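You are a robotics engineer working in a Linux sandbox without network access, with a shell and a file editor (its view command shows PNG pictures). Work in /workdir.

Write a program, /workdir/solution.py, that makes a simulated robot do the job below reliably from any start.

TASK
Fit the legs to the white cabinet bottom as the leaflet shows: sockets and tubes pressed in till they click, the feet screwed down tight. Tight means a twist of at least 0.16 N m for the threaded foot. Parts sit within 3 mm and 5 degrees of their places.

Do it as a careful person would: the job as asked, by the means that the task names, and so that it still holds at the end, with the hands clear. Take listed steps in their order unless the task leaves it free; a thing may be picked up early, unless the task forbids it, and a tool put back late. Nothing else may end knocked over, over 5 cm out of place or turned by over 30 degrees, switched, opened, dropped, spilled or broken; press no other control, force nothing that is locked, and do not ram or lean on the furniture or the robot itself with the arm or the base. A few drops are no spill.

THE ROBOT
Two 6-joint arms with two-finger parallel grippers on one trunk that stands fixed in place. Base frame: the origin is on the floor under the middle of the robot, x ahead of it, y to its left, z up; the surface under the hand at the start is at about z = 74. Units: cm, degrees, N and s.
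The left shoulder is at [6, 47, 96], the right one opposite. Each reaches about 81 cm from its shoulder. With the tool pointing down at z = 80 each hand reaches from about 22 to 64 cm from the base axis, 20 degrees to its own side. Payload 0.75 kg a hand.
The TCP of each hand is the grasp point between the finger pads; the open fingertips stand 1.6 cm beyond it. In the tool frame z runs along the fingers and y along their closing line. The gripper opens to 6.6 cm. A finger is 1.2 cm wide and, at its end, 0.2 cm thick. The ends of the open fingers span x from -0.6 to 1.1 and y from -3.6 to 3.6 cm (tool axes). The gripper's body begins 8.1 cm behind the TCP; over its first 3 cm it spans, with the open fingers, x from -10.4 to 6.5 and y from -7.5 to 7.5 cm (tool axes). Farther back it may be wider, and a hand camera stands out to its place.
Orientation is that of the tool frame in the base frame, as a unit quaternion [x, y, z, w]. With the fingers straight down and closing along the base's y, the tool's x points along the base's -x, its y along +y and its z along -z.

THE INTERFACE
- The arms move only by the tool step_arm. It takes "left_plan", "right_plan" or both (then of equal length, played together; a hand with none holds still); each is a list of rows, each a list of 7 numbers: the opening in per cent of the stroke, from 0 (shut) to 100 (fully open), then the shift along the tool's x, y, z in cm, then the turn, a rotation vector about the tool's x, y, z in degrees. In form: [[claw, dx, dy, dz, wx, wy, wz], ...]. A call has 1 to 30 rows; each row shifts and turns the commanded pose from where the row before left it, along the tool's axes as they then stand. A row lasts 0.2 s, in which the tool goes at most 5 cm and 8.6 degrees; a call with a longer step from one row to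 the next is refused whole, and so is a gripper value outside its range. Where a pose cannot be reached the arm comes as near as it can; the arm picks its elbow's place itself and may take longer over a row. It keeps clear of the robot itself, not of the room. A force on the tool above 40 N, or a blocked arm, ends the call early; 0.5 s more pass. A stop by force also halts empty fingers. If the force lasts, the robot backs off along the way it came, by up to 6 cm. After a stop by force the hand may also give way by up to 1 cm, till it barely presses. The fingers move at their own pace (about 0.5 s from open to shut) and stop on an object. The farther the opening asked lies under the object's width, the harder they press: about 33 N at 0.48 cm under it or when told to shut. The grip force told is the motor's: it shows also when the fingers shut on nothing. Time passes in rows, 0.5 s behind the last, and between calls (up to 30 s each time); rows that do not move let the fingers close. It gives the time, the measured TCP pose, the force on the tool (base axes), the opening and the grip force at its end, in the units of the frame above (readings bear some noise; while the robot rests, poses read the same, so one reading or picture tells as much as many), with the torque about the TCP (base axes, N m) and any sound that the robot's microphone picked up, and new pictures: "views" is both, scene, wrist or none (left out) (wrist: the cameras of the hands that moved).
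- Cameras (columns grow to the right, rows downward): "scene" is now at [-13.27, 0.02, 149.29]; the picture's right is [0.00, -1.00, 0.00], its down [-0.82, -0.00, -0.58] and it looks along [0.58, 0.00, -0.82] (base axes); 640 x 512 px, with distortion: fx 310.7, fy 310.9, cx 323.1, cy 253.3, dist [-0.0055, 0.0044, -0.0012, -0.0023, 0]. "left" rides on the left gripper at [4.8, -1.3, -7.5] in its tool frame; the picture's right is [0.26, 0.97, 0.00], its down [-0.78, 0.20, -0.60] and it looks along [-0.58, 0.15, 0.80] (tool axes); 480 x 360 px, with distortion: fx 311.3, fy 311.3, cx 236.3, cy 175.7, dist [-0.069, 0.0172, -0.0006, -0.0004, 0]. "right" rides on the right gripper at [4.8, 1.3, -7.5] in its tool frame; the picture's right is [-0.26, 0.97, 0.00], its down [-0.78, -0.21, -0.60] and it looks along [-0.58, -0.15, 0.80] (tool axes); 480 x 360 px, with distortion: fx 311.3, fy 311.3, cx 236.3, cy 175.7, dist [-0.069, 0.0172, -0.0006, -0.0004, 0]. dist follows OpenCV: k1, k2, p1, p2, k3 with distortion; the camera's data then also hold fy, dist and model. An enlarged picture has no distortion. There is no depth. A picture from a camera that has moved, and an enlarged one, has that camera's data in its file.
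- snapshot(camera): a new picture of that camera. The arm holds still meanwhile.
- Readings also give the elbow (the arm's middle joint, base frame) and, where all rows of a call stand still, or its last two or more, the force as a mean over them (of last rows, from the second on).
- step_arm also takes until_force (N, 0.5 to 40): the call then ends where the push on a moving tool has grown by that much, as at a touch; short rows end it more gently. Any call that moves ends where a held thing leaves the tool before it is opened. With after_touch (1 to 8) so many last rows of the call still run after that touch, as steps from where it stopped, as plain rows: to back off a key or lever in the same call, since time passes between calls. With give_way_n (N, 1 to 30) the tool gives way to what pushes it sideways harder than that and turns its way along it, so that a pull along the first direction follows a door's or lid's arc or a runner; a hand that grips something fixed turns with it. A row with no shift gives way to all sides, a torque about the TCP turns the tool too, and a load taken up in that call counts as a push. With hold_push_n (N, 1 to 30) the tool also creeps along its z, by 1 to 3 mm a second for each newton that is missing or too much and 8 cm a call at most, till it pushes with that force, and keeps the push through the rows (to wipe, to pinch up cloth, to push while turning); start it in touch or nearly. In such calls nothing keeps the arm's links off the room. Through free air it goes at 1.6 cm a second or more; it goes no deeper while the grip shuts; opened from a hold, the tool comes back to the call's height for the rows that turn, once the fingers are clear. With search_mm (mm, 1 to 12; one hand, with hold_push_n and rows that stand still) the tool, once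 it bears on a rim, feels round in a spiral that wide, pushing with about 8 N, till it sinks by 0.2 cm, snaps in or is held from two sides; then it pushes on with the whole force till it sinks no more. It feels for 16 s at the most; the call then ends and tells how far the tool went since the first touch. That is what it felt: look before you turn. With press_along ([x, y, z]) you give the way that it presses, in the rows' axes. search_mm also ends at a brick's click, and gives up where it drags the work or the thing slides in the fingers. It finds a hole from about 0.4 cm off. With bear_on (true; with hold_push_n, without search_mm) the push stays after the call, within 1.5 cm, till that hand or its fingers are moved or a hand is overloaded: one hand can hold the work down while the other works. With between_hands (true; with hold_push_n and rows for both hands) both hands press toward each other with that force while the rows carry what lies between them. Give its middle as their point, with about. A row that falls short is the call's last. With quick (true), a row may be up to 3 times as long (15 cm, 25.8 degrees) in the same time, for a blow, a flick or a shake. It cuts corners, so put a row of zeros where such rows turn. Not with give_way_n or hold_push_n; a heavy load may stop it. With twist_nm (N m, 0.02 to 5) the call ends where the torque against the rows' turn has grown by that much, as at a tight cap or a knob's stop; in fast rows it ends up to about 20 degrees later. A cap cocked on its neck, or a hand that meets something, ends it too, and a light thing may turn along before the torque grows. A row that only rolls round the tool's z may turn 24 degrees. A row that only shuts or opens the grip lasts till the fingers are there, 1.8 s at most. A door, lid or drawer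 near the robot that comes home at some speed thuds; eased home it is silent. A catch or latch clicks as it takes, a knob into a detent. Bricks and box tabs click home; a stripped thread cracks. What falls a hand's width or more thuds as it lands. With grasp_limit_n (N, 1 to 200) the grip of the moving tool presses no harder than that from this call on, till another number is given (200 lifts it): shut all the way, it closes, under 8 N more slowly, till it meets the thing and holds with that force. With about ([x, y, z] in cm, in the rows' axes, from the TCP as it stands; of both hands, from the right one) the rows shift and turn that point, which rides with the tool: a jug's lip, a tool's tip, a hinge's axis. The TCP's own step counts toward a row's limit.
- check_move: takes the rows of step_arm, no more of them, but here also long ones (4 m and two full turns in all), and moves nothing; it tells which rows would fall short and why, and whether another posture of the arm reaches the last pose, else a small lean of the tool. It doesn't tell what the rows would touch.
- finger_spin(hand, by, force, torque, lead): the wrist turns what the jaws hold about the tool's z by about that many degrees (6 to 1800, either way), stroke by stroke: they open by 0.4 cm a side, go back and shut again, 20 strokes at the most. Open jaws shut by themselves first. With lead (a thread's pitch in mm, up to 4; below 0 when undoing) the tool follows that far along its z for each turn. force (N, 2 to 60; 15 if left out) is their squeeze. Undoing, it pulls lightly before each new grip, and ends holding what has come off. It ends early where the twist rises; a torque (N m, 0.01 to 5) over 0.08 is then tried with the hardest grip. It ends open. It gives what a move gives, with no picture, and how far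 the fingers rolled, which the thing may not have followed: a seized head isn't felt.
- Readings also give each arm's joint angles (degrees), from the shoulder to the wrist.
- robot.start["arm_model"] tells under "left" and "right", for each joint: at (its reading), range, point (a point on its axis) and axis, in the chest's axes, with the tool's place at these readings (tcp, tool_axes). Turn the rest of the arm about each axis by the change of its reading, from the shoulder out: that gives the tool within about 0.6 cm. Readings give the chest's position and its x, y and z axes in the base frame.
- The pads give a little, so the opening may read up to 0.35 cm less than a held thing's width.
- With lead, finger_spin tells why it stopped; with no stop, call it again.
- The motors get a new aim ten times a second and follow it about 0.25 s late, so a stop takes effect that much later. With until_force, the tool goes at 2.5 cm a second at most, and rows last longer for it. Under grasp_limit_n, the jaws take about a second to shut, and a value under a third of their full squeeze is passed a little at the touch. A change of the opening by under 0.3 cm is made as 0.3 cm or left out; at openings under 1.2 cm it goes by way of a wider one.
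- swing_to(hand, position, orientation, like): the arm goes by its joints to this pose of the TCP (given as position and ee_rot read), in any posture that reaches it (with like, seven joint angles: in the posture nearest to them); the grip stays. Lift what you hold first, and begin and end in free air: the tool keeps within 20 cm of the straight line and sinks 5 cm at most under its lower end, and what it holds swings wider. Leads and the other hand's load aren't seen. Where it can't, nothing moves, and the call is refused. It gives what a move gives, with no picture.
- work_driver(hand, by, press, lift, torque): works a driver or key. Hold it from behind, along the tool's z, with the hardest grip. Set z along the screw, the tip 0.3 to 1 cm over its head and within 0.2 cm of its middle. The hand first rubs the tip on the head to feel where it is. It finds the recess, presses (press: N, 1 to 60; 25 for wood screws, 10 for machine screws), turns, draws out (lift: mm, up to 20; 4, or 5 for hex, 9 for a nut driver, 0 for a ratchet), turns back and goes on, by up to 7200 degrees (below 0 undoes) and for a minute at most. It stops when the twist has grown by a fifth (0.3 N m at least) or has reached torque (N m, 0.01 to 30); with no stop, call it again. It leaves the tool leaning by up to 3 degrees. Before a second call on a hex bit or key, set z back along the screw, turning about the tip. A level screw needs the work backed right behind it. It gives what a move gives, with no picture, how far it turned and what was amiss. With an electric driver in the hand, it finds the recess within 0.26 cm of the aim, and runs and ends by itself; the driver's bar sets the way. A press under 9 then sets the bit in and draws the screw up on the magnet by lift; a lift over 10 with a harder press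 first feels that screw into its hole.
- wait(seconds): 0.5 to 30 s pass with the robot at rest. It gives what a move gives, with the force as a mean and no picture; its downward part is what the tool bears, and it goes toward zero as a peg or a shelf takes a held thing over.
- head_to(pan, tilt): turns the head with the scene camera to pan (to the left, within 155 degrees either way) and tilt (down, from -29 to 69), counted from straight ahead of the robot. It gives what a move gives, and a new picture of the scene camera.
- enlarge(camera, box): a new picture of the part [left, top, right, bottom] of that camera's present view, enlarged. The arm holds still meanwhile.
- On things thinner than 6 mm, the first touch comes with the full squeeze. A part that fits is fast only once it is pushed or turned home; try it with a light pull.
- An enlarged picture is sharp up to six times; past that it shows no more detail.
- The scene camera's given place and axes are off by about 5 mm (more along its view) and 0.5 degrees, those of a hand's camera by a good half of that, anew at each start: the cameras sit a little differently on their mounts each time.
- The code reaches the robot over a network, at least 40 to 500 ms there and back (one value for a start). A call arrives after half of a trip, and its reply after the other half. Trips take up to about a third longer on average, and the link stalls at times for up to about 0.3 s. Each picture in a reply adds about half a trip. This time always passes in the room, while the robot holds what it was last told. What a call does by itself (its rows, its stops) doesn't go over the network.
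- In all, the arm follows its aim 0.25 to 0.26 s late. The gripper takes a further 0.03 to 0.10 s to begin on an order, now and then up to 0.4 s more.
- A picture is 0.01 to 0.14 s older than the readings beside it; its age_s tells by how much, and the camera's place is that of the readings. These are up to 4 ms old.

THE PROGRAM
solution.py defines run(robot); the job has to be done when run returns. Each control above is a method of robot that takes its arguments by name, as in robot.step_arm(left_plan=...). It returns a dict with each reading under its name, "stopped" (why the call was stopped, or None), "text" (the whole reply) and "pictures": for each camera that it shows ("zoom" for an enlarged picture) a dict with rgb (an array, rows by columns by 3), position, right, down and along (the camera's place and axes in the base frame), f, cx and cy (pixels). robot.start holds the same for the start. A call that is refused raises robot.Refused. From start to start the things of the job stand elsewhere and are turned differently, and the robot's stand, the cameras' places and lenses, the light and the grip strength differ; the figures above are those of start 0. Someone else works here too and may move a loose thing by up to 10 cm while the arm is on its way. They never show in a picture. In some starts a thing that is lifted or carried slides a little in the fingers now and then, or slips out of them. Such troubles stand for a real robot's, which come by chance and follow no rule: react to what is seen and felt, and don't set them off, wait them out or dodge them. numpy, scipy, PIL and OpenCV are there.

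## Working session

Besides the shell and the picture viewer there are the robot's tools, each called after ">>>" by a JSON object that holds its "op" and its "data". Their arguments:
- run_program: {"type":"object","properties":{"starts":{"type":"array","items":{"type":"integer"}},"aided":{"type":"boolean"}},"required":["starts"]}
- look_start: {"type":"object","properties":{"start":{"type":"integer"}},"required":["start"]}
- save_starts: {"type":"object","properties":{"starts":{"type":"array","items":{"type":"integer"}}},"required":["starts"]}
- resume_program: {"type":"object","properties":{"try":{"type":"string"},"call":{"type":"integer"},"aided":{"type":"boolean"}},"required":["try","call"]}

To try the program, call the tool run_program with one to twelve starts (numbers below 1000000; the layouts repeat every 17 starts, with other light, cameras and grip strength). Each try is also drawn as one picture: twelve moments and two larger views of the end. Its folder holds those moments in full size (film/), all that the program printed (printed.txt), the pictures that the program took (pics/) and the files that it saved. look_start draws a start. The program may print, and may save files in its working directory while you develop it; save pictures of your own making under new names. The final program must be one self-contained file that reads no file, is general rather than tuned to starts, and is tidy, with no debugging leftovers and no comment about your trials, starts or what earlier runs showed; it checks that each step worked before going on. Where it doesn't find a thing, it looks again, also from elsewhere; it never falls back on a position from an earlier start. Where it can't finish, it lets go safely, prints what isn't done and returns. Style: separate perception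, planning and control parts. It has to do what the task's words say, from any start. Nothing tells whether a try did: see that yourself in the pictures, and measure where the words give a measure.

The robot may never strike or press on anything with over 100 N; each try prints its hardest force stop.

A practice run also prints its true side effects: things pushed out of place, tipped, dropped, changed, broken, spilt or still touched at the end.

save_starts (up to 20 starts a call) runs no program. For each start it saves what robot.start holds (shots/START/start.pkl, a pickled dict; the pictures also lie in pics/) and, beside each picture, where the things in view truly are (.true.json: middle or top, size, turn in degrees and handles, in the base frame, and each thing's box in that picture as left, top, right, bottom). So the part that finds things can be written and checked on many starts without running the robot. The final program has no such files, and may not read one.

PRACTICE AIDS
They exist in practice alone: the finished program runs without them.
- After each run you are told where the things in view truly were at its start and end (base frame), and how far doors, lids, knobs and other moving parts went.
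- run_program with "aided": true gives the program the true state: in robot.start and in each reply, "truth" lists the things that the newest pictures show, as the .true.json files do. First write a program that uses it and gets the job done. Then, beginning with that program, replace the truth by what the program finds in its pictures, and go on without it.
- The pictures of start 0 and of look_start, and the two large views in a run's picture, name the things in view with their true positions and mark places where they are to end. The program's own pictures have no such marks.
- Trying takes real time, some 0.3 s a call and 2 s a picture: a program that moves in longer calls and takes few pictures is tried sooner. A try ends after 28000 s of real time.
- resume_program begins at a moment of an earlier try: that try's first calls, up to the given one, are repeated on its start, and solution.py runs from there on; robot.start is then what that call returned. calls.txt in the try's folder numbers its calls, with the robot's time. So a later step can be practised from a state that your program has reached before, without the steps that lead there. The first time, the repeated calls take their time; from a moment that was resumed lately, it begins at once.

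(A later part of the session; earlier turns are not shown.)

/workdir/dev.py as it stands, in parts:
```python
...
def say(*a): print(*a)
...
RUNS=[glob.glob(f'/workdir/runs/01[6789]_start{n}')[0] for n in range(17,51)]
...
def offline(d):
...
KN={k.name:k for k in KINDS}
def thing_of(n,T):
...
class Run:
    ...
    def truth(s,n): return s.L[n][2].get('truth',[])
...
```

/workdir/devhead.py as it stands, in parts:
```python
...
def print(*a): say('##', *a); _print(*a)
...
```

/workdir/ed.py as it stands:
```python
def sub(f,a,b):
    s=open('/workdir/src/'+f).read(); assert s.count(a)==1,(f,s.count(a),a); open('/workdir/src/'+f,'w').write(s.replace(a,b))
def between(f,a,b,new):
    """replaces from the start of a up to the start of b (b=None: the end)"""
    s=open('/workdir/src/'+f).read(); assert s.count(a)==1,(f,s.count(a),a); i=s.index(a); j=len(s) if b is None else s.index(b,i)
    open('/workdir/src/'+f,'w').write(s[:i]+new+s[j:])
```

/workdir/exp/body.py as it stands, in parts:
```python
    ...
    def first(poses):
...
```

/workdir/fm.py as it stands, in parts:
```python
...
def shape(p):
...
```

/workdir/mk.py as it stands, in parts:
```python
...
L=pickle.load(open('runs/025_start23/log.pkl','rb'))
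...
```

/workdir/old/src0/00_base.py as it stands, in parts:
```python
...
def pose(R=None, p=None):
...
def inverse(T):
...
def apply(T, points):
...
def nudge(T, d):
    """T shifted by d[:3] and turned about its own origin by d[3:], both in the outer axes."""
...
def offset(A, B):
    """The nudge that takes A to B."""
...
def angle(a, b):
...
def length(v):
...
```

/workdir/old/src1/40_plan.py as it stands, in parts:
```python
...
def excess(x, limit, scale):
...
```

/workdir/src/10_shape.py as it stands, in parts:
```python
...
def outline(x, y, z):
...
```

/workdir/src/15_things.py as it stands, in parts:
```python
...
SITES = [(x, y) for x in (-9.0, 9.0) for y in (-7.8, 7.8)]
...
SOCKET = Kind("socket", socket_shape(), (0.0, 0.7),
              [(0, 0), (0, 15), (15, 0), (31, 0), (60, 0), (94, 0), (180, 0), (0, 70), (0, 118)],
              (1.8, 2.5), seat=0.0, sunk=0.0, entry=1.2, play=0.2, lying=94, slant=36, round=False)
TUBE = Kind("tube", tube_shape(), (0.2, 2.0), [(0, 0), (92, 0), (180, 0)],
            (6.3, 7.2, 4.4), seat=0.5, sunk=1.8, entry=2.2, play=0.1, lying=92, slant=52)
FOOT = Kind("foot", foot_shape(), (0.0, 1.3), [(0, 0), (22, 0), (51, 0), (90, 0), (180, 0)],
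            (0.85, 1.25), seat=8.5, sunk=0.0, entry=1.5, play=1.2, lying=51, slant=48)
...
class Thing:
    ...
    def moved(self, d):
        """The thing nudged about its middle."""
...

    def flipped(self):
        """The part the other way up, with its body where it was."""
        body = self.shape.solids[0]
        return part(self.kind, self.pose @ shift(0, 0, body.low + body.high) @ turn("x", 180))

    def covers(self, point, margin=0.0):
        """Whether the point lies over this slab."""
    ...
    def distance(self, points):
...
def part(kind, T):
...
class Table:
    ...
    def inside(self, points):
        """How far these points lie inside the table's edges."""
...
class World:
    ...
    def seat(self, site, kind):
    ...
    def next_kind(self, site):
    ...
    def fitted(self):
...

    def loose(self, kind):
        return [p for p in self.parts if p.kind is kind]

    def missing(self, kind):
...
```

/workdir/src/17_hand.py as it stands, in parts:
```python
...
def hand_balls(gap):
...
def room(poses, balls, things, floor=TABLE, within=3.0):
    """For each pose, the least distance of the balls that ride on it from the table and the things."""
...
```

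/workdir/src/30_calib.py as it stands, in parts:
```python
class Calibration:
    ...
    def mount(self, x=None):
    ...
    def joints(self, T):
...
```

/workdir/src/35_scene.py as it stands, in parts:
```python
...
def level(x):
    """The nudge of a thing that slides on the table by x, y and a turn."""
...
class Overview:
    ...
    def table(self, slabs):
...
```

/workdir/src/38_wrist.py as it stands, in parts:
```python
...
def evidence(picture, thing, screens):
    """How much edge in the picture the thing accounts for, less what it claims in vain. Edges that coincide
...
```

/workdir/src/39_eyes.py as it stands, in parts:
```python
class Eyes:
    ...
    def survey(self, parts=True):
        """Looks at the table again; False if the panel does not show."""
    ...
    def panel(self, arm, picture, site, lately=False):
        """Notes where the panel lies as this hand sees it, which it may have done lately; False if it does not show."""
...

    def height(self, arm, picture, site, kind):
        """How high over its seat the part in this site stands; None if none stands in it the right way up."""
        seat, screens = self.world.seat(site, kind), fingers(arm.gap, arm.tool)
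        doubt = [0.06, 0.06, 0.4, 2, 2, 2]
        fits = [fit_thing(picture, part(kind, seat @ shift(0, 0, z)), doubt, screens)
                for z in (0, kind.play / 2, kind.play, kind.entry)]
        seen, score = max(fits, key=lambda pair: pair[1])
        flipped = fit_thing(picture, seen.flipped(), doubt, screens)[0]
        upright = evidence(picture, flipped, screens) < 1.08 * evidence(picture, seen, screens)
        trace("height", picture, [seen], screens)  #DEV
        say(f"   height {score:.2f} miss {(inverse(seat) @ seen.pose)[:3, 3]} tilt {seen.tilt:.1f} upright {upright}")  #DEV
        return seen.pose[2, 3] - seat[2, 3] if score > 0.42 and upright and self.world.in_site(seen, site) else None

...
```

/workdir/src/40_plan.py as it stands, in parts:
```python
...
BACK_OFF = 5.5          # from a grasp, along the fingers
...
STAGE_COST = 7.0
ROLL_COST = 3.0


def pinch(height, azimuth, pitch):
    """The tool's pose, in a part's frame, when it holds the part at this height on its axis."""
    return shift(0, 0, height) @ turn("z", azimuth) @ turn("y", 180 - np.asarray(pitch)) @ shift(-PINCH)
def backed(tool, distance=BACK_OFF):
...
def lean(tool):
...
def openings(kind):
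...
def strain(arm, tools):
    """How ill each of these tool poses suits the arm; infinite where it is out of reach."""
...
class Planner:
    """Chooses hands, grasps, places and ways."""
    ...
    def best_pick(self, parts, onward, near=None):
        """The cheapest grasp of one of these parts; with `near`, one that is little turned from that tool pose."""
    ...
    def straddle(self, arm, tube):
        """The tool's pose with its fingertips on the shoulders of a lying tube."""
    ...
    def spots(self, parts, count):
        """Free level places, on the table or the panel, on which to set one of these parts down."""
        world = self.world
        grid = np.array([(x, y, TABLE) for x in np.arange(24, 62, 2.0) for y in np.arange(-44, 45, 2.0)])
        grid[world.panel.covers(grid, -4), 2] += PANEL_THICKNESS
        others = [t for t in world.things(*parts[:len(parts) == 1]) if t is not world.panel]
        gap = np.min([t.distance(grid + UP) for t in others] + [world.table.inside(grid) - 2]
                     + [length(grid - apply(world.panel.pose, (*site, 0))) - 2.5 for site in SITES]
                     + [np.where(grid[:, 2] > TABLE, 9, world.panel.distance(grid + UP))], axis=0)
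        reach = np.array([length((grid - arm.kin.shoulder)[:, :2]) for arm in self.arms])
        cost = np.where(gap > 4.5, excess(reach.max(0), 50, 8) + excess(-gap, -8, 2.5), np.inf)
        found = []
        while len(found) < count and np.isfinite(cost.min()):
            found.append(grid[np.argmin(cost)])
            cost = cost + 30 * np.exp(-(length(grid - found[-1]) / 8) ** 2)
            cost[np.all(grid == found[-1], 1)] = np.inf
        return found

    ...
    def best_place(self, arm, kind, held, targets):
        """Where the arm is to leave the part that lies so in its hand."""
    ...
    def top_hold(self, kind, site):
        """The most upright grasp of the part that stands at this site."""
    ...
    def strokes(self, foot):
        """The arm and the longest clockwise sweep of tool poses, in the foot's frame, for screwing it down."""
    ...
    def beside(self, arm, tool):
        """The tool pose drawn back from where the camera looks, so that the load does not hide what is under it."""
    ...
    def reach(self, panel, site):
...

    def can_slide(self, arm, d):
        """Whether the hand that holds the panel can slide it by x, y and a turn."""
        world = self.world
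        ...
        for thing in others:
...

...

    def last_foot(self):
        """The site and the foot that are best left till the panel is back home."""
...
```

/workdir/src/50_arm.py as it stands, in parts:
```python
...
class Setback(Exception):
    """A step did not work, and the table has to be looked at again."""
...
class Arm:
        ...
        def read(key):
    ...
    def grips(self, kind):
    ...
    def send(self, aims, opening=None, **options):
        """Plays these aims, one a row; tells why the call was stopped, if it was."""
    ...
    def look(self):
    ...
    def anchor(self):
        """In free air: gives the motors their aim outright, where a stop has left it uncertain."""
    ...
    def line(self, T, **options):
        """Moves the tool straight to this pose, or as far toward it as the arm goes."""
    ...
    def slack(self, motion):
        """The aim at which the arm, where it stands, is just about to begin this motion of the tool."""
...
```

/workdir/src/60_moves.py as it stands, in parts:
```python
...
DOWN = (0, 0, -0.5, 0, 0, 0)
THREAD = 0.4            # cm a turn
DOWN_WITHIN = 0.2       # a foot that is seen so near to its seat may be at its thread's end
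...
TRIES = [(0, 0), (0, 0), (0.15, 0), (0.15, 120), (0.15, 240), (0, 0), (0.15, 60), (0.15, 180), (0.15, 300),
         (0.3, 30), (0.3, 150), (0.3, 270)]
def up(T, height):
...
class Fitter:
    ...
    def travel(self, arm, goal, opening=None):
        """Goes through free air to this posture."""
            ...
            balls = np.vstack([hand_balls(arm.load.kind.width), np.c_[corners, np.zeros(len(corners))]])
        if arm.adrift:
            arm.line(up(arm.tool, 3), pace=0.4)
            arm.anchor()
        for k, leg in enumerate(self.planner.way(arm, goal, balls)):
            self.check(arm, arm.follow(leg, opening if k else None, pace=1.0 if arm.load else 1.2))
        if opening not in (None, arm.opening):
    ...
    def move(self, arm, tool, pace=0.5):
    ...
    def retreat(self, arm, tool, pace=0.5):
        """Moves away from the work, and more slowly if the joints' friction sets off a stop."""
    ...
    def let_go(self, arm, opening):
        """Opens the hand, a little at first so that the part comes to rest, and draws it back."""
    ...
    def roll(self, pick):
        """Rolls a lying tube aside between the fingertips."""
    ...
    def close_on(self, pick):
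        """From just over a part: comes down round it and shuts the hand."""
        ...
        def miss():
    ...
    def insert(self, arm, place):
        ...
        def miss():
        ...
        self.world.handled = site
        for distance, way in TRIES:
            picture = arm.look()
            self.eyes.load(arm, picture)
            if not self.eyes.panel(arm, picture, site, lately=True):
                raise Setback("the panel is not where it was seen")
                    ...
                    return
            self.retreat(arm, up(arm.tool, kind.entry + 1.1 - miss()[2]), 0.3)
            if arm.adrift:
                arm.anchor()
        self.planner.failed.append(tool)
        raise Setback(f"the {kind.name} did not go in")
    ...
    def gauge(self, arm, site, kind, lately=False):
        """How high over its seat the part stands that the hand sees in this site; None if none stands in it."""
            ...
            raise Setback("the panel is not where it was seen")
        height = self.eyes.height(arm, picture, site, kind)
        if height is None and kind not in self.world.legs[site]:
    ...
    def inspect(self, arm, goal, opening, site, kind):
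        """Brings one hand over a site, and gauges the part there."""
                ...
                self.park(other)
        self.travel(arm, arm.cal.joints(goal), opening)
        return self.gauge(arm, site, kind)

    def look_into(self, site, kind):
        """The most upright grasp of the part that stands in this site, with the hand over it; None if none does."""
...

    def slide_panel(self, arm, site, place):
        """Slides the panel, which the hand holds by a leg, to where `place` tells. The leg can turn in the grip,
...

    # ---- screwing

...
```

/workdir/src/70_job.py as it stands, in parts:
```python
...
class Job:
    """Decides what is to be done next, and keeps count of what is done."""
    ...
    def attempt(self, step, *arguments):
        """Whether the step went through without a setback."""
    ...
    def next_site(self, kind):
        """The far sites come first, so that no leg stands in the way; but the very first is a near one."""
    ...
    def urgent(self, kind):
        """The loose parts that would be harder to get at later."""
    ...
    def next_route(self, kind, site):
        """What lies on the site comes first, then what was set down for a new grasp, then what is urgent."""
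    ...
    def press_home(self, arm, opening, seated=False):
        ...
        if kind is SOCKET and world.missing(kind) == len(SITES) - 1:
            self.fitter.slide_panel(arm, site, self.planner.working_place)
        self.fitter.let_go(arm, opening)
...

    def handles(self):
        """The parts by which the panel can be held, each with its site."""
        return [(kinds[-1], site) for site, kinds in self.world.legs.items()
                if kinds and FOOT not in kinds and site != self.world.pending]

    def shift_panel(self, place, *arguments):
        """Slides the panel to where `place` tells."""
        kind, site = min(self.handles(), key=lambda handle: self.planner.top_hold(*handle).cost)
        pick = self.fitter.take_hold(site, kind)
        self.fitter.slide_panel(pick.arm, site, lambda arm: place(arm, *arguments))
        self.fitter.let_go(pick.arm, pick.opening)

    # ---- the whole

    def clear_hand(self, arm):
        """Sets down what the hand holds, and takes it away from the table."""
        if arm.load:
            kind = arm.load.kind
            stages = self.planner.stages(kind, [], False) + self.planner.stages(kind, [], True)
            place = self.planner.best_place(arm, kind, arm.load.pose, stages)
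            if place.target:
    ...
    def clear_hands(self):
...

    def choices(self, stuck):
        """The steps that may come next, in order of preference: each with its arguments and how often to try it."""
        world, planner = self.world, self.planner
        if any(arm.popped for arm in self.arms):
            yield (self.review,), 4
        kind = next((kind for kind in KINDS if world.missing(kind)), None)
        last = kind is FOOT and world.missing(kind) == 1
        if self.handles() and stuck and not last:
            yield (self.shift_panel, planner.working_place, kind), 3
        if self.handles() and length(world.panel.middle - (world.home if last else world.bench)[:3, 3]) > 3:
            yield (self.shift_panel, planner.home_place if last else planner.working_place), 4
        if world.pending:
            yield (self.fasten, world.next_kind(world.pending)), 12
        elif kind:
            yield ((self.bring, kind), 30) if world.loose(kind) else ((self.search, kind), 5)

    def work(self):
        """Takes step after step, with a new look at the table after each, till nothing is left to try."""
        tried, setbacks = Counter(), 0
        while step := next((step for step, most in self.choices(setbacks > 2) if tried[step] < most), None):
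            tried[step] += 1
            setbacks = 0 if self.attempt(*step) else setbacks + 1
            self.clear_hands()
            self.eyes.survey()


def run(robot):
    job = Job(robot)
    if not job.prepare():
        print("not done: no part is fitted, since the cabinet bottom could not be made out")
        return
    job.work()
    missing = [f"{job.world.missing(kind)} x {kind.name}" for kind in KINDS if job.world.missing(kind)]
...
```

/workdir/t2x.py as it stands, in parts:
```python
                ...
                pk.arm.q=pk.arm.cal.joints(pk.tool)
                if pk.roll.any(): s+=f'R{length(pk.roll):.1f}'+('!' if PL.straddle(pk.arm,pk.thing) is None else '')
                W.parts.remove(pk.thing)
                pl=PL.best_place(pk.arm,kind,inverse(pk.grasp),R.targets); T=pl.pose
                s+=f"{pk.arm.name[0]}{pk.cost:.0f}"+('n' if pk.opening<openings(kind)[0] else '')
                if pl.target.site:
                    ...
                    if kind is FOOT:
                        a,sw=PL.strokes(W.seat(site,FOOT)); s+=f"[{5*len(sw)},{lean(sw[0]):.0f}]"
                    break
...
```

```bash
cd /workdir; cp -r src old/src5; cat > e1.py <<'EOF'
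from ed import *
between('40_plan.py','    def can_slide(self, arm, d):','    def last_foot(self):','''    def rim_gaps(self, poses):
        """Each thing beside the panel, with how far the panel's rim is from it now and in these poses."""
        world, poses = self.world, np.array([self.world.panel.pose, *poses])
        for thing in world.boards + world.leaflet + world.beside():
            gaps = room(poses, RIM, [thing], -np.inf)
            yield thing, gaps[0], gaps[1:]

    def clear_places(self, poses, margin):
        """Those poses of the panel that leave this margin to the loose parts, and a little to all else."""
        clear = [gaps > min(now, margin if thing.kind else 1.0) - 0.25 for thing, now, gaps in self.rim_gaps(poses)]
        return [T for k, T in enumerate(poses) if all(row[k] for row in clear)]

    def can_slide(self, arm, tool, goal):
        """Whether the hand that holds the panel with this tool pose can slide it straight to that pose."""
        world = self.world
        way = np.array([world.panel.toward(goal, share).pose for share in np.linspace(0, 1, 12)])
        tools = way @ inverse(world.panel.pose) @ tool
        return (np.isfinite(strain(arm, tools)).all()
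                and all(gaps.min() > min(now, 1.0) - 0.25 for _, now, gaps in self.rim_gaps(way))
                and room(tools[1:], hand_balls(STROKE), world.boards + world.leaflet + world.beside()).min() > 0.5)

    def working_places(self, pressing=None):
        """Poses of the panel, the best first, in which its sites are in easy reach and there is room round the
        loose parts, above all round those of the pressing kind."""
        world, options = self.world, []
        middles = np.reshape([p.middle for p in world.beside()], (-1, 3))
        weights = np.array([6 if p.kind is pressing else 1 for p in world.beside()])
        for d in itertools.product(np.arange(6, -17, -1.0), np.arange(-9, 10, 1.5), (0, -8, 8)):
            end = world.panel.moved(level(d))
            reaches = np.array([self.reach(end.pose, site) for site in SITES])
            sites = apply(end.pose, [(*site, 0) for site in SITES])
            if world.table.inside(sites).min() > 3 and sites[:, 0].min() > 25:
                options.append((excess(reaches.min(1), 51, 3).sum() + 0.3 * excess(reaches.max(1), 55, 6).sum()
                                + excess(-sites[:, 0], -31, 3).sum() + weights @ excess(-end.distance(middles), -6.5, 3)
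                                + 0.08 * length(np.array(d[:2])) + 0.1 * abs(d[2]), d, end.pose))
        return self.clear_places([T for _, _, T in sorted(options)], 1.0 if pressing else 2.5)

    def home_places(self):
        """Poses of the panel near its first place, the best first."""
        misses = itertools.product(np.arange(-3, 1.1, 0.5), np.arange(-3, 3.1, 0.5), (0, -5, 5, -10, 10))
        misses = sorted(misses, key=lambda m: np.hypot(m[0] + 1, m[1]) + 0.15 * abs(m[2]))
        return self.clear_places([nudge(self.world.home, level(m)) for m in misses], 2.5)

    def cramped(self, kind):
        """Whether such a part lies so near the panel that the fingers barely get round it."""
        near = [p for p in self.world.beside() if p.kind is kind and self.world.panel.distance(p.middle) < 5]
        picks = (self.best_pick([p], dict.fromkeys(self.arms, 0.0)) for p in near)
        return any(np.isinf(pick.cost) or pick.opening < openings(kind)[0] for pick in picks)

''')
sub('40_plan.py','''ROLL_COST = 3.0
''','''ROLL_COST = 3.0

# Points round the panel's rim, as balls without a radius.
RIM = np.array([(*(a + t * np.subtract(b, a)), 0) for a, b in outline(14, 12, -0.6) for t in np.arange(0, 1, 0.04)])
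''')
sub('15_things.py','''    def flipped(self):''','''    def toward(self, goal, share):
        """The slab slid this share of the way to that pose."""
        return self.moved(share * offset(self.pose, goal) * (1, 1, 0, 0, 0, 1))

    def flipped(self):''')
sub('15_things.py','''    def loose(self, kind):''','''    def beside(self):
        """The loose parts that do not lie on the panel."""
        return [p for p in self.parts if not self.panel.covers(p.middle)]

    def loose(self, kind):''')
between('60_moves.py','    def slide_panel(self, arm, site, place):','    # ---- screwing','''    def take_handle(self, site):
        """Takes hold of the socket at this site, over the tube if one stands in it."""
        kinds, pick = self.world.legs[site], self.planner.top_hold(SOCKET, site)
        over = backed(pick.tool, BACK_OFF + 5 * (TUBE in kinds))
        if self.inspect(pick.arm, over, pick.opening, site, kinds[-1]) is None:
            raise Setback(f"the {kinds[-1].name} is not in its place")
        pick = replace(pick, thing=part(SOCKET, self.world.seat(site, SOCKET)))
        self.move(pick.arm, backed(pick.tool))
        self.close_on(pick)
        return pick

    def drag(self, arm, site, goal):
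        """Slides the held panel a short way, and looks how it has followed; False if it cannot go on."""
        world = self.world
        grip = inverse(world.panel.pose) @ arm.tool
        stopped = arm.line(goal @ grip, pace=0.35)
        say("   slide", offset(goal @ grip, arm.tool), "F", arm.force)  #DEV
        arm.send([arm.slack((0,) * 6)] * 2)
        world.panel = world.panel.toward(arm.tool @ inverse(grip), 1)
        self.eyes.panel(arm, arm.look(), site)
        return not stopped and arm.grips(SOCKET)

    def slide_panel(self, arm, site, places):
        """Slides the panel, which the hand holds by a socket, to the first of these poses that it can.
        The socket turns a little in the grip, so it goes in short passes."""
        world = self.world
        world.handled = site
        for _ in range(2):
            start = world.panel
            goal = next((T for T in places if self.planner.can_slide(arm, arm.tool, T)), start.pose)
            far = start.apart(goal)
            say("   goal", offset(world.panel.pose, goal))  #DEV
            shares = np.linspace(0, 1, int(far / 4) + 2)[1:]
            if far < 1.2 or not all(self.drag(arm, site, start.toward(goal, share).pose) for share in shares):
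                break
        world.bench = world.panel.pose

''')
sub('15_things.py','''    def flipped(self):''','''    def apart(self, goal):
        """The longest way that a corner of it has to go to that pose."""
        return length(apply(goal, self.shape.corners) - self.corners).max()

    def flipped(self):''')
sub('70_job.py','self.planner.working_place)','self.planner.working_places())')
between('70_job.py','    def handles(self):','    # ---- the whole','''    def handles(self):
        """The sites by whose sockets the panel can be held."""
        return [site for site, kinds in self.world.legs.items()
                if kinds and FOOT not in kinds and site != self.world.pending]

    def shift_panel(self, find_places, *arguments):
        """Slides the panel to the best of the places that `find_places` tells, by the handle that gets it there."""
        world, planner, places = self.world, self.planner, find_places(*arguments)
        holds = sorted(((planner.top_hold(SOCKET, site), site) for site in self.handles()),
                       key=lambda hold: hold[0].cost + 3 * len(world.legs[hold[1]]))
        ways = ((goal, site) for goal in places for pick, site in holds
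                if np.isfinite(pick.cost) and planner.can_slide(pick.arm, pick.tool, goal))
        goal, site = next(ways, (world.panel.pose, None))
        if world.panel.apart(goal) > 1.2:
            pick = self.fitter.take_handle(site)
            self.fitter.slide_panel(pick.arm, site, places)
            self.fitter.let_go(pick.arm, pick.opening)
            self.fitter.retreat(pick.arm, backed(pick.arm.tool, 4))

''')
sub('70_job.py','''        if self.handles() and stuck and not last:
            yield (self.shift_panel, planner.working_place, kind), 3
        if self.handles() and length(world.panel.middle - (world.home if last else world.bench)[:3, 3]) > 3:
            yield (self.shift_panel, planner.home_place if last else planner.working_place), 4
''','''        if self.handles() and not last and (stuck or planner.cramped(kind)):
            yield (self.shift_panel, planner.working_places, kind), 4
        if self.handles() and length(world.panel.middle - (world.home if last else world.bench)[:3, 3]) > 3:
            yield (self.shift_panel, planner.home_places if last else planner.working_places), 4
''')
# anchors
sub('60_moves.py','''        for distance, way in TRIES:
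            picture = arm.look()
''','''        for distance, way in TRIES:
            arm.anchor()
            picture = arm.look()
''')
sub('60_moves.py','''            self.retreat(arm, up(arm.tool, kind.entry + 1.1 - miss()[2]), 0.3)
            if arm.adrift:
                arm.anchor()
''','''            self.retreat(arm, up(arm.tool, kind.entry + 1.1 - miss()[2]), 0.3)
''')
sub('60_moves.py','''            if arm.adrift:
                arm.anchor()
            height = self.gauge(arm, site, FOOT, lately=True)
''','''            arm.anchor()
            height = self.gauge(arm, site, FOOT, lately=True)
''')
sub('60_moves.py','''        self.travel(arm, arm.cal.joints(goal), opening)
        return self.gauge(arm, site, kind)
''','''        self.travel(arm, arm.cal.joints(goal), opening)
        arm.anchor()
        return self.gauge(arm, site, kind)
''')
sub('60_moves.py','height = self.eyes.height(arm, picture, site, kind)','height = self.eyes.height(arm, picture, site, kind, lately)')
sub('39_eyes.py','''    def height(self, arm, picture, site, kind):
        """How high over its seat the part in this site stands; None if none stands in it the right way up."""''','''    def height(self, arm, picture, site, kind, lately=False):
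        """How high over its seat the part in this site stands; None if none stands in it the right way up,
        as it may have been seen to lately."""''')
sub('39_eyes.py','''        upright = evidence(picture, flipped''','''        upright = lately or evidence(picture, flipped''')
EOF
python3 e1.py; cat > e4.py <<'EOF'
from dev import *
R=Run('25:24')
for i,(n,kw,r) in enumerate(R.L):
    if n=='swing_to':
        h=kw['hand']; p=[x for x in R.L[:i] if h+'_position' in x[2]][-1][2]
        print(i,round(r['time']-p['time'],1),np.array(r[h+'_position'])-p[h+'_position'],np.array(r[h+'_joint angles'])-p[h+'_joint angles'],r[h+'_finger_gap']-p[h+'_finger_gap'])
EOF
python3 e4.py | head -40
```

```text
2 0.9 [-0.11 -0.02  0.02] [-0.1 -0.1  0.   0.   0.1  0.1  0. ] 0.0
4 0.9 [-0.02 -0.01 -0.03] [ 0.  -0.1  0.   0.1 -0.1  0.   0.2] 0.0
28 0.9 [-0.15  0.03 -0.05] [-0.1 -0.2  0.   0.2 -0.1  0.  -0.2] 0.0
52 0.9 [-0.07 -0.03 -0.01] [-0.1  0.   0.   0.   0.   0.   0.1] 0.0
96 0.9 [-0.05 -0.04  0.09] [-0.1 -0.2  0.   0.  -0.1  0.1  0.4] 0.0
130 0.9 [-0.15 -0.03  0.  ] [-0.1 -0.2  0.   0.3  0.   0.1 -0.1] 0.0
162 0.9 [-0.1  -0.05 -0.02] [ 0.  -0.1  0.   0.2  0.   0.   0.1] 0.0
183 1.0 [-0.11  0.05 -0.01] [-0.2 -0.2  0.   0.1  0.   0.  -0.2] 0.0
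217 1.0 [-0.08 -0.04  0.02] [-0.2 -0.1  0.   0.1  0.   0.1  0.1] 0.0
251 0.9 [-0.05 -0.02  0.02] [ 0.  -0.2  0.   0.1  0.   0.1 -0.1] 0.0
283 0.9 [-0.12  0.02  0.02] [-0.1 -0.2  0.   0.1  0.   0.1  0.1] 0.0
296 0.9 [-0.05  0.01  0.  ] [-0.1 -0.1  0.   0.1  0.   0.1  0.1] 0.0
319 0.9 [-0.03 -0.02  0.04] [-0.2  0.   0.  -0.1  0.2  0.1 -0.1] 0.0
342 0.9 [-0.06 -0.02  0.09] [-0.2 -0.1  0.  -0.2  0.2  0.2 -0.2] 0.0
359 1.0 [-0.12  0.01 -0.01] [-0.1 -0.1  0.   0.2  0.   0.1  0.2] 0.0
386 0.9 [-0.09 -0.01  0.  ] [-0.1 -0.1  0.   0.1  0.1  0.1  0.1] 0.0
402 0.9 [-0.17 -0.07  0.03] [-0.2  0.   0.   0.   0.   0.3 -0.2] 0.0
433 0.9 [-0.08 -0.01  0.01] [-0.1 -0.2  0.   0.1  0.   0.   0. ] 0.0
461 0.9 [-0.1  -0.04 -0.03] [-0.1 -0.1  0.   0.1  0.   0.   0. ] 0.0
494 0.9 [-0.12 -0.02  0.04] [-0.1 -0.3  0.   0.2  0.  -0.1  0. ] 0.0
525 0.9 [-0.06 -0.04  0.05] [-0.1 -0.2  0.   0.   0.   0.1 -0.1] 0.0
535 0.9 [-0.03 -0.02  0.09] [-0.1 -0.1  0.  -0.1  0.   0.1  0. ] 0.0
560 0.9 [-0.02 -0.01  0.01] [ 0.  -0.1  0.   0.  -0.1  0.   0.2] 0.0
611 0.9 [-0.1   0.03 -0.05] [-0.2 -0.2  0.   0.3  0.  -0.1 -0.2] 0.0
688 0.9 [-0.1   0.05 -0.01] [0.  0.  0.  0.  0.  0.1 0.1] 0.0
709 0.9 [-0.03 -0.04  0.  ] [ 0.  -0.1  0.   0.  -0.1  0.   0.2] 0.0
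736 1.0 [-0.08 -0.06  0.  ] [-0.2  0.   0.   0.1  0.   0.  -0.2] 0.0
781 0.9 [-0.04  0.04  0.02] [-0.2 -0.1  0.   0.   0.   0.  -0.2] 0.0
807 0.9 [-0.07 -0.07  0.03] [-0.2 -0.1  0.   0.   0.   0.1  0. ] 0.0
881 0.9 [-0.05 -0.02  0.  ] [ 0.  -0.1  0.   0.   0.   0.   0.2] 0.0
```

```bash
cd /workdir; cat > e1.py <<'EOF'
from ed import *
between('40_plan.py','    def cramped(self, kind):','    def last_foot(self):','''    def cramped(self, thing):
        """Whether the part lies so near the panel that the fingers barely get round it."""
        if thing not in self.world.beside() or self.world.panel.distance(thing.middle) > 5:
            return False
        pick = self.best_pick([thing], dict.fromkeys(self.arms, 0.0))
        return np.isinf(pick.cost) or pick.opening < openings(thing.kind)[0]

''')
sub('40_plan.py','''        loose parts, above all round those of the pressing kind."""
        world, options = self.world, []
        middles = np.reshape([p.middle for p in world.beside()], (-1, 3))
        weights = np.array([6 if p.kind is pressing else 1 for p in world.beside()])
''','''        loose parts, above all round the nearest of the pressing kind."""
        world, options = self.world, []
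        middles = np.reshape([p.middle for p in world.beside()], (-1, 3))
        nearest = min((p for p in world.beside() if p.kind is pressing), default=None,
                      key=lambda p: world.panel.distance(p.middle))
        weights = np.array([8 if p is nearest else 1 for p in world.beside()])
''')
between('70_job.py','    def choices(self, stuck):','def run(robot):','''    def choices(self, stuck):
        """The steps that may come next, in order of preference: each with its arguments and how often to try it."""
        world, planner = self.world, self.planner
        if any(arm.popped for arm in self.arms):
            yield (self.review,), 2
        kind = next((kind for kind in KINDS if world.missing(kind)), None)
        last = kind is FOOT and world.missing(kind) == 1
        next_parts = [] if world.pending else self.urgent(kind) or world.loose(kind)
        if self.handles() and not last and (stuck or (next_parts and all(map(planner.cramped, next_parts)))):
            yield (self.shift_panel, planner.working_places, kind), 2
        if self.handles() and length(world.panel.middle - (world.home if last else world.bench)[:3, 3]) > 3:
            yield (self.shift_panel, planner.home_places if last else planner.working_places), 3
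        if world.pending:
            yield (self.fasten, world.next_kind(world.pending)), 8
        elif kind:
            yield ((self.bring, kind), 16) if world.loose(kind) else ((self.search, kind), 3)

    def work(self):
        """Takes step after step, with a new look at the table after each, till nothing is left to try."""
        counts, setbacks = defaultdict(Counter), 0
        while True:
            tried = counts[len(self.world.fitted())]
            step = next((step for step, most in self.choices(setbacks > 2) if tried[step] < most), None)
            if step is None:
                return
            tried[step] += 1
            setbacks = 0 if self.attempt(*step) else setbacks + 1
            self.clear_hands()
            self.eyes.survey()


''')
sub('00_base.py','from collections import Counter','from collections import Counter, defaultdict')
EOF
python3 e1.py; grep -n "def urgent" -A12 src/70_job.py
```

```text
87:    def urgent(self, kind):
88-        """The loose parts that would be harder to get at later."""
89-        world = self.world
90-        if kind is TUBE:
91-            return [p for p in world.loose(kind) if world.panel.distance(p.middle) < 6]
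92-        if kind is FOOT and world.missing(kind) > 1:
93-            last = self.planner.last_foot()[1]
94-            return [p for p in world.loose(kind) if p is not last]
95-        return []
96-
97-    def next_route(self, kind, site):
98-        """What lies on the site comes first, then what was set down for a new grasp, then what is urgent."""
99-        world, planner = self.world, self.planner
```

```bash
cd /workdir; for s in 17 19 24 30 32 33; do echo == $s; grep -A2 -E "goal" runs/025_start$s/dev.txt | grep -E "goal|panel" | cut -c1-100 | paste - - | cut -c1-150; done
```

```text
== 17
  87    176    goal [-10.   0.   0.   0.   0.   0.]	  90    181    panel 0.69 moved [-0.01 -0.16  0.04  0.02  0.41  6.87]
  90    181    goal [-1.   1.5  0.   0.   0.  -8. ]	  93    185    panel 0.81 moved [-0.01 -0.12  0.   -0.01 -0.27  3.85]
  93    185    goal [ 0. -0.  0.  0.  0. -8.]	  96    188    panel 0.80 moved [-0.01 -0.04 -0.01 -0.01 -0.    2.23]
 581    997    goal [ 4.  3.  0. -0. -0.  8.]	 584   1000    panel 0.77 moved [-0.02 -0.01 -0.    0.12  0.15 -0.59]
 584   1000    goal [-1.  0.  0. -0. -0.  8.]	 587   1004    panel 0.78 moved [ 0.02  0.01  0.02  0.14 -0.12 -0.6 ]
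 587   1004    goal [-1.  0.  0. -0. -0.  8.]	 590   1008    panel 0.76 moved [ 0.01 -0.03 -0.01  0.06 -0.11 -0.6 ]
 590   1008    goal [-1.  -1.5  0.  -0.   0.   8. ]	 593   1011    panel 0.77 moved [-0.01 -0.06 -0.   -0.07  0.03 -0.14]
 792   1459    goal [  8.67  -2.06   0.     0.    -0.   -11.33]	 795   1464    panel 0.77 moved [ 0.07 -0.   -0.01  0.    0.    0.93]
 795   1464    goal [ 1.2  -1.09  0.    0.   -0.   -3.34]	 798   1467    panel 0.77 moved [ 0.02  0.03 -0.    0.13  0.04  0.62]
 798   1467    goal [ 1.06 -1.06  0.    0.   -0.   -3.35]	 801   1470    panel 0.76 moved [ 0.    0.01  0.    0.01 -0.02  0.7 ]
 801   1470    goal [ 1.06 -1.04  0.    0.    0.   -3.35]	 804   1473    panel 0.77 moved [ 0.   -0.    0.   -0.08 -0.03  1.03]
== 19
  93    176    goal [-10.    4.5   0.    0.    0.    0. ]	  96    181    panel 0.86 moved [-0.01 -0.15  0.04 -0.02 -0.13  5.62]
  96    181    goal [-1.  0.  0. -0. -0. -8.]	  99    185    panel 0.83 moved [-0.01 -0.04  0.01  0.01  0.01  3.05]
 783   1458    goal [ 8.91 -6.29  0.   -0.   -0.   -2.08]	 786   1463    panel 0.81 moved [-0.03 -0.04  0.05  0.    0.07 -0.1 ]
== 24
  81    195    goal [-9.  -1.5  0.  -0.  -0.   8. ]	  84    200    panel 0.79 moved [-0.14  0.15  0.05 -0.11  0.03 -8.62]
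  84    200    goal [-1.  0.  0. -0. -0.  8.]	  87    204    panel 0.79 moved [-0.05  0.05 -0.   -0.09  0.05 -3.62]
  87    204    goal [-1.   1.5  0.   0.   0.   0. ]	  90    208    panel 0.80 moved [ 0.01 -0.02  0.02  0.    0.03 -0.68]
 351    752    goal [-2.   7.5  0.   0.   0.   0. ]	 354    758    panel 0.77 moved [ 0.   -0.29  0.07  0.01 -0.09 -3.06]
 790   1776    goal [ 9.46 -4.63  0.    0.    0.    5.34]	 793   1782    panel 0.65 moved [ 0.02  0.15  0.02 -0.14  0.22  8.24]
 793   1782    goal [  2.26  -1.62   0.    -0.    -0.   -10.4 ]	 796   1788    panel 0.66 moved [0.03 0.17 0.   0.03 0.03 6.4 ]
 796   1788    goal [ 1.95 -1.54  0.   -0.   -0.   -8.95]	 799   1794    panel 0.68 moved [ 0.01  0.14  0.04  0.03 -0.05  4.94]
 799   1794    goal [ 1.44 -1.34  0.   -0.   -0.   -7.21]	 802   1798    panel 0.71 moved [ 0.01  0.12 -0.03 -0.02  0.01  3.94]
== 30
  80    152    goal [-8.  -1.5  0.   0.   0.   8. ]	  83    156    panel 0.85 moved [ 0.01 -0.03  0.    0.06 -0.21  3.09]
 685   1219    goal [ 7.7   0.51  0.   -0.    0.   -9.01]	 688   1223    panel 0.70 moved [-0.    0.06  0.03  0.06 -0.07  2.79]
 688   1223    goal [ 1.41 -0.28  0.   -0.    0.   -4.21]	 691   1227    panel 0.73 moved [ 0.02  0.02  0.   -0.07  0.06  2.78]
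 691   1227    goal [ 1.45 -0.31  0.   -0.    0.   -4.33]	 694   1230    panel 0.73 moved [ 0.    0.02 -0.01  0.02  0.02  2.77]
 694   1230    goal [ 1.44 -0.3   0.   -0.    0.   -4.32]	 697   1233    panel 0.72 moved [-0.    0.02  0.   -0.04  0.    2.62]
== 32
  80    161    goal [-10.   0.   0.   0.   0.   0.]	  83    166    panel 0.81 moved [-0.03  0.08  0.17  0.32  0.11  0.08]
  83    166    goal [ 1.  -1.5  0.   0.   0.   8. ]	  86    170    panel 0.83 moved [-0.03  0.02  0.63  0.87  0.83 -0.15]
 670   1101    goal [-1.   7.5  0.  -0.  -0.  -8. ]	 673   1106    panel 0.71 moved [ 0.01  0.05 -0.   -0.16  0.11 -0.35]
 959   1739    goal [ 9.19 -6.74  0.    0.   -0.   -1.61]	 962   1744    panel 0.70 moved [-0.   -0.04  0.04 -0.13 -0.02  0.14]
 962   1744    goal [ 1.02 -0.94  0.    0.    0.   -2.48]	 965   1747    panel 0.70 moved [ 0.02  0.    0.01 -0.02  0.12  0.12]
 965   1747    goal [ 1.03 -0.96  0.   -0.    0.   -2.54]	 968   1750    panel 0.70 moved [ 0.01  0.01 -0.    0.   -0.02  0.15]
 968   1750    goal [ 1.02 -0.94  0.    0.    0.   -2.51]	 971   1753    panel 0.70 moved [ 0.02  0.02 -0.02  0.04  0.03  0.16]
== 33
  78    164    goal [-13.   0.   0.   0.   0.   0.]	  81    170    panel 0.79 moved [ 0.21  0.08  0.04  0.04 -0.03  6.77]
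 736   1449    goal [11.04 -0.51  0.    0.   -0.   -2.8 ]	 739   1455    panel 0.78 moved [ 0.06  0.04  0.03  0.01 -0.03  1.84]
```

```bash
cd /workdir; cat > e1.py <<'EOF'
from ed import *
between('60_moves.py','    def take_handle(self, site):','    def drag(self','')
sub('60_moves.py','''        self.eyes.panel(arm, arm.look(), site)
        return not stopped and arm.grips(SOCKET)
''','''        return self.eyes.panel(arm, arm.look(), site) and not stopped and arm.grips(world.legs[site][-1])
''')
sub('60_moves.py','''        """Slides the panel, which the hand holds by a socket, to the first of these poses that it can.
        The socket turns a little in the grip, so it goes in short passes."""''','''        """Slides the panel, which the hand holds by a leg, to the first of these poses that it can.
        The leg turns a little in the grip, so it goes in short passes."""''')
between('70_job.py','    def handles(self):','    # ---- the whole','''    def handles(self):
        """The parts by which the panel can be held, each with its site."""
        return [(kinds[-1], site) for site, kinds in self.world.legs.items()
                if kinds and FOOT not in kinds and site != self.world.pending]

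    def shift_panel(self, find_places, *arguments):
        """Slides the panel to the best of the places that `find_places` tells, by the handle that gets it there."""
        planner, panel, places = self.planner, self.world.panel, find_places(*arguments)
        holds = sorted(((planner.top_hold(kind, site), site) for kind, site in self.handles()),
                       key=lambda hold: hold[0].cost)
        ways = ((goal, hold.thing.kind, site) for goal in places for hold, site in holds
                if np.isfinite(hold.cost) and planner.can_slide(hold.arm, hold.tool, goal))
        goal, kind, site = next(ways, (panel.pose, None, None))
        if panel.apart(goal) > NEAR_ENOUGH:
            pick = self.fitter.take_hold(site, kind)
            self.fitter.slide_panel(pick.arm, site, places)
            self.fitter.let_go(pick.arm, pick.opening)

''')
sub('60_moves.py','far < 1.2 or','far < NEAR_ENOUGH or')
sub('60_moves.py','THREAD = 0.4 ','NEAR_ENOUGH = 1.2       # to its goal, for the panel to be left as it lies\nTHREAD = 0.4 ')
sub('70_job.py','if kind is FOOT and world.missing(kind) > 1:','if kind is FOOT and world.missing(kind) > 1 and world.loose(kind):')
sub('40_plan.py','''        cost = np.where(gap > 4.5, excess(reach.max(0), 50, 8) + excess(-gap, -8, 2.5), np.inf)
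''','''        cost = np.where(gap > 4.5, excess(reach.max(0), 50, 8) + excess(-gap, -8, 2.5), np.inf)
''')
EOF
python3 e1.py; cat > t2.py <<'EOF'
from dev import *
import multiprocessing as mp
class Fit_:
    """stands in for the fitter: slides the panel at once"""
    def __init__(s,W,PL): s.W,s.PL,s.s=W,PL,''
    def take_hold(s,site,kind):
        pk=s.PL.top_hold(kind,site); pk.arm.q=pk.arm.cal.joints(pk.tool); return pk
    def let_go(s,*a): pass
    def slide_panel(s,arm,site,places):
        W=s.W; P0=W.panel.pose; goal=next((T for T in places if s.PL.can_slide(arm,arm.tool,T)),P0)
        riders=[p for p in W.parts if p not in W.beside()]
        W.panel=Thing(PANEL,goal); W.bench=goal
        for p in riders: W.parts[W.parts.index(p)]=part(p.kind,goal@inverse(P0)@p.pose)
        s.s+=f" <{offset(P0,goal)[[0,1,5]].round(1)} home {offset(W.home,goal)[[0,1,5]].round(1)}> "
def one(d):
    W,arms=offline(d); PL=Planner(W,arms); t0=time.time()
    J=Job.__new__(Job); J.world,J.planner,J.arms=W,PL,arms; F=J.fitter=Fit_(W,PL)
    W.parts=[p for k in KINDS for p in W.loose(k)[:4]]
    counts,setbacks=defaultdict(Counter),0
    while True:
        tried=counts[len(W.fitted())]
        step=next((step for step,most in J.choices(setbacks>2) if tried[step]<most),None)
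        if step is None: break
        tried[step]+=1
        if step[0].__name__=='shift_panel': F.s+='S'; step[0](*step[1:]); setbacks=0; continue
        if step[0].__name__!='bring': F.s+=step[0].__name__; break
        kind=step[1]; site=J.next_site(kind); R=J.next_route(kind,site); pk=R.pick
        if not np.isfinite(pk.cost):
            F.s+='INF '; setbacks+=1
            if tried[step]>7: break
            continue
        setbacks=0
        pk.arm.q=pk.arm.cal.joints(pk.tool)
        if pk.roll.any(): F.s+=f'R{length(pk.roll):.1f}'+('!' if PL.straddle(pk.arm,pk.thing) is None else '')
        W.parts.remove(pk.thing)
        pl=PL.best_place(pk.arm,kind,inverse(pk.grasp),R.targets); T=pl.pose
        F.s+=f"{pk.arm.name[0]}{pk.cost:.0f}"+('n' if pk.opening<openings(kind)[0] else '')
        if kind is FOOT: F.s+=f"v{angle(apply(pk.grasp@pk.arm.cal.mount(),(0,0,0))-(0,0,1.5),UP):.0f}"
        if pl.target.site:
            W.legs[site].append(kind)
            if len(W.fitted())==1:
                pk.arm.q=pk.arm.cal.joints(T@pk.grasp); F.slide_panel(pk.arm,site,PL.working_places())
            if kind is FOOT:
                a,sw=PL.strokes(W.seat(site,FOOT)); F.s+=f"[{5*len(sw)},{lean(sw[0]):.0f}]"
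            F.s+=' '
        else:
            W.staged=part(kind,T); W.parts.append(W.staged); F.s+=('L' if W.staged.tilt>5 else 'U')+('p' if W.panel.covers(W.staged.middle) else '')
    print(int(d[-2:])%17,round(time.time()-t0),'OK' if len(W.fitted())==12 else 'FAILED',F.s,flush=True)
with mp.Pool(2) as P: P.map(one,[RUNS[17+int(a)] for a in sys.argv[1:] or range(17)],1)
EOF
export OMP_NUM_THREADS=1 OPENBLAS_NUM_THREADS=1; timeout 570 python3 t2.py 2>&1 | tr -s ' '
```

```text
0 19 OK l0 <[-10. 0. 0.] home [-10. 0. 0.]> l0 l7Upr0 l3 r25Lpl12Upl0 r0 l0 l2 r8v33Upl1v23[310,0] r2v31[310,0] r4v22[310,0] S <[9. 0. 0.] home [-1. 0. 0.]> r0v33[310,0] 
1 23 OK l0 <[-9. 0. 8.] home [-9. 0. 8.]> l0 l7Upr0 l8 R1.2l17nUS <[0. 3. 0.] home [-9. 3. 8.]> l0 r21nUpr0 r22Lpl11Ul0 l25Lpr14Upr0 r5v7[310,0] r2v31[310,0] r2v31[305,0] S <[ 8. -3. -8.] home [-1. 0. 0.]> r0v32[310,0] 
3 17 OK l0 <[-6. 0. 0.] home [-6. 0. 0.]> l6 l1 l8Upr0 r0 l0 R1.7l24nUl0 R1.2r28nLpr13Upl0 r3v32[310,0] r8v8[310,0] r10v18[310,0] S <[5. 0. 0.] home [-1. 0. 0.]> r0v33[310,0] 
4 13 OK l0 <[-9. 0. 0.] home [-9. 0. 0.]> l0 r2 l8 r18nUpl0 R1.0r26nLpr12Upr0 l11 R1.8l19nUpr0 r3v53[305,0] r2v31[310,0] r9v61[310,0] S <[8. 0. 0.] home [-1. 0. 0.]> r2v42[310,0] 
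5 30 OK l1 <[-10. 0. 0.] home [-10. 0. 0.]> l2 l9Upr1 l9Upr0 S <[0. 3. 0.] home [-10. 3. 0.]> r2 l2 l16Upr0 R1.2r20nUpl0 r2v13[95,16] r9v53Upl1v43[115,8] r7v7[305,0] S <[ 9. -3. 0.] home [-1. 0. 0.]> r0v33[310,0] 
6 17 OK l2 <[-6. -3. 8.] home [-6. -3. 8.]> l16Upr6 l14Upr1 l18Upr0 r4 l9Ur2 r24nLpr12 R1.2l26nLr12 r7v7[55,25] r3v22[185,8] r2v31[300,0] S <[ 5. 3. -8.] home [-1. 0. 0.]> r0v33[305,0] 
2 89 OK l0 <[-10. 4.5 0. ] home [-10. 4.5 0. ]> l1 l0 l1 l0 r0 l24Lpl12 r28nLl12Upl0 r6v8[115,8] r11v32Ur1v23[305,0] r10v33Ul2v43[310,0] S <[ 9. -4.5 0. ] home [-1. 0. 0.]> r39v94Lpl16v79Upl2v13[310,0] 
7 12 OK r1 <[-9. -1.5 8. ] home [-9. -1.5 8. ]> l1 l1 l7Upr0 S <[ 0. -1.5 0. ] home [-9. -3. 8.]> R1.0!r19nUpr0 S <[0. 7.5 0. ] home [-9. 4.5 8. ]> l9 R1.0r19Upl0 R1.5r23nUpr0 r5v9[305,0] r2v31[310,0] r10v19[310,0] S <[ 8. -4.5 -8. ] home [-1. 0. 0.]> r1v22[310,0] 
8 15 OK l0 <[-10. 0. 0.] home [-10. 0. 0.]> l7 l0 l1 l22Lpr12Upr0 r4 r20nUpr0 R1.5l21Upl0 r1v32[310,0] r8v7[300,0] r10v19[305,0] S <[9. 0. 0.] home [-1. 0. 0.]> r0v32[310,0] 
9 13 OK l0 <[-10. 4.5 0. ] home [-10. 4.5 0. ]> l0 l7Upr0 l6 l0 r0 r23nLpl11Ul0 R1.5l34Lpr13 r2v53[310,0] r2v43[310,0] r5v51[310,0] S <[ 9. -4.5 0. ] home [-1. 0. 0.]> r2v43[310,0] 
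11 17 OK l0 <[-10. 0. 0.] home [-10. 0. 0.]> r3 l1 l2 l4 l0 R2.0r27Lpl14Upl0 R1.5r29nLpr14Upl0 r2v32[310,0] r9v18[300,0] r19v94Upl1v43[310,0] S <[9. 0. 0.] home [-1. 0. 0.]> r3v54[310,0] 
10 30 OK l0 <[-8. -1.5 -8. ] home [-8. -1.5 -8. ]> l8 l0 l1 r23Lpr14 R1.2l27nLpr13Upl0 l30nLpr12Ur0 r42nLpl12Upl0 r6nv12[80,25] r10v21Upl1v23[310,0] r7v8[310,0] S <[7. 1.5 8. ] home [-1. 0. 0.]> r5v8[310,0] 
12 15 OK l1 <[-9. 0. 0.] home [-9. 0. 0.]> l3 l7Upr0 l11Upr0 SSl26nLpr12 l1 R2.0r15Upr0 r18Upr0 r5v12[100,16] r10v18[305,0] r12v33Lpr3v12[310,0] S <[8. 0. 0.] home [-1. 0. 0.]> r0v32[310,0] 
13 7 OK l0 <[-8. -1.5 8. ] home [-8. -1.5 8. ]> l1 l0 l1 l0 r0 r7Upl0 l16Ul0 r2v12[115,8] r2v31[305,0] r11v31Upl1v32[300,0] S <[ 7. 1.5 -8. ] home [-1. 0. 0.]> l3v22[310,0] 
14 9 OK l0 <[0. 0. 0.] home [0. 0. 0.]> l3 l8Upr0 l8 S <[-9. 0. 0.] home [-9. 0. 0.]> Sl16nUl0 S <[0. 3. 0.] home [-9. 3. 0.]> r0 r20nUpr0 R1.5l27nLpl12Ul1 r4v9[305,0] r2v43[310,0] r9v19[310,0] S <[ 8. -3. 0.] home [-1. 0. 0.]> r0v33[310,0] 
15 18 OK l1 <[-10. 0. 0.] home [-10. 0. 0.]> l5 l8Upr0 r26Upr0 S <[1. 4.5 8. ] home [-9. 4.5 8. ]> R2.0l31Lpr12 r0 r24Lpr12Upr0 R1.0l30Lpr12Upr0 r4v8[130,8] r2v32[310,0] r3v13[305,0] S <[ 8. -4.5 -8. ] home [-1. 0. 0.]> r0v33[310,0] 
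16 13 OK l0 <[-13. 0. 0.] home [-13. 0. 0.]> l4 l5 l9Upl0 S <[0. 1.5 0. ] home [-13. 1.5 0. ]> r1 l0 R1.7l17Ul0 R1.2r33nLr15Upl0 r3v42[135,16] r10v21Upl0v33[310,0] r8v8[310,0] S <[11.5 -1.5 0. ] home [-1.5 0. 0. ]> r0v32[310,0] 
```

```bash
cd /workdir; cat > e3.py <<'EOF'
from dev import *
rows=[]
for d in sorted(glob.glob('runs/02[2-5]_*')):
    R=Run(d); L=open(d+'/dev.txt').read().split('\n'); kind=None; cur=None
    for l in L:
        w=l.split()
        if len(w)>3 and w[3]=='at' and w[2] in KN: kind=w[2]
        if 'place (' in l: cur=dict(n=int(w[0]),kind=kind,probes=0,ok=False,run=d[5:],site=l.split('place ')[1].split(' cost')[0]); rows.append(cur)
        if cur and ' probe ' in l: cur['probes']+=1
        if cur and '   in [' in l: cur['ok']=True
        if cur and 'view' not in cur and ' probe ' in l:
            t=[t for t in R.T if t['label']=='held' and t['n']<=int(w[0])][-1]; seen=thing_of(*t['things'][0])
            tr=min([x for x in R.truth(t['n']) if kind in x['name'] and 'board' not in x['name']],key=lambda x:length(seen.middle-x['centre']))
            cur['view']=angle(t['camera'][:3,3]-seen.middle,UP); cur['tilt']=tr['tilt']
for k in KN:
    rr=sorted([r for r in rows if r['kind']==k and 'view' in r],key=lambda r:r['view'])
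    print(k,' '.join(f"{r['view']:.0f}:{r['probes']}{'' if r['ok'] else 'X'}"+(f"(t{r['tilt']})" if r['tilt']>3 else '') for r in rr))
EOF
python3 e3.py
```

```text
socket 6:4 6:1 7:1 7:2X 8:1 8:1 10:1 10:1 10:1 10:3 11:1 12:2 12:1 12:1 13:1 16:1 17:1 18:1 18:1 19:1 19:1(t5) 19:1 21:1 21:1X 26:1 26:1 26:2 26:1 26:1 27:1 27:2 27:1 27:1 27:1 27:1 27:2 27:2 27:1 27:1 27:2 27:1 27:1 27:1 27:1 27:1 28:1 28:1 28:1 28:1 28:1 28:1 28:1 28:1 28:1 28:3 28:1 28:2 28:2 28:1 28:1 28:1 28:1 28:1 28:1 28:1 29:1 29:1 29:1 29:1 29:1 29:1 30:1 33:3 35:1 35:1 35:1 35:1 35:1 36:2 36:1 36:1 36:1 36:1 37:1 37:2 37:1 37:1 37:2 37:1 40:3 45:1 45:1 46:1 46:1 48:1
tube 5:2 8:1 9:1 9:1 10:1 10:1 11:1 11:1 12:1 12:1 12:1 13:1 13:1 13:2 13:1 14:1 14:1 14:1 15:1 15:1 16:1 16:1 17:1 17:1 18:1 18:1 19:1 19:1 21:1 22:2 22:2 23:1 23:1 23:1 23:1 23:1 24:2 24:2 24:1 24:2 24:1 24:1 24:1 24:1 24:1 24:2 24:1 24:1 24:1 24:1 24:1 24:1 24:1 25:1 25:1 25:1 25:1 25:1 25:1 25:1 25:1 25:1 25:1 25:2 25:1 25:1 25:1 25:1 26:1 26:1 26:1 26:1 26:1 26:1 27:1 28:1 30:1 31:1 31:1 31:1 32:1 32:1 32:1 33:1 33:1 33:1 34:1 41:1
foot 6:12X 6:1 6:1 6:2(t8) 8:1 9:1 9:1 9:1 9:2(t6) 10:1 10:1 11:1 11:1 11:1 11:1(t9) 12:1 13:1(t9) 13:3(t6) 13:1(t6) 13:9(t6) 13:1 13:1(t4) 14:1 14:2(t6) 15:1(t5) 15:1 15:3(t5) 15:2(t6) 15:6(t5) 15:1 16:3(t7) 16:1(t180) 16:5 17:1 17:1 17:2(t7) 18:1 19:2 19:5 19:1(t7) 20:1(t5) 21:1(t6) 21:1(t5) 22:1(t5) 22:1(t4) 24:2(t4) 24:1(t4) 27:1 27:1 28:1 28:1 29:1 29:1 29:1 30:1 30:1 33:1 33:2X 34:1 36:1 36:1 36:1 37:1 37:1 38:1 39:1 42:1 43:1 43:1 44:1 46:1 47:1
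```

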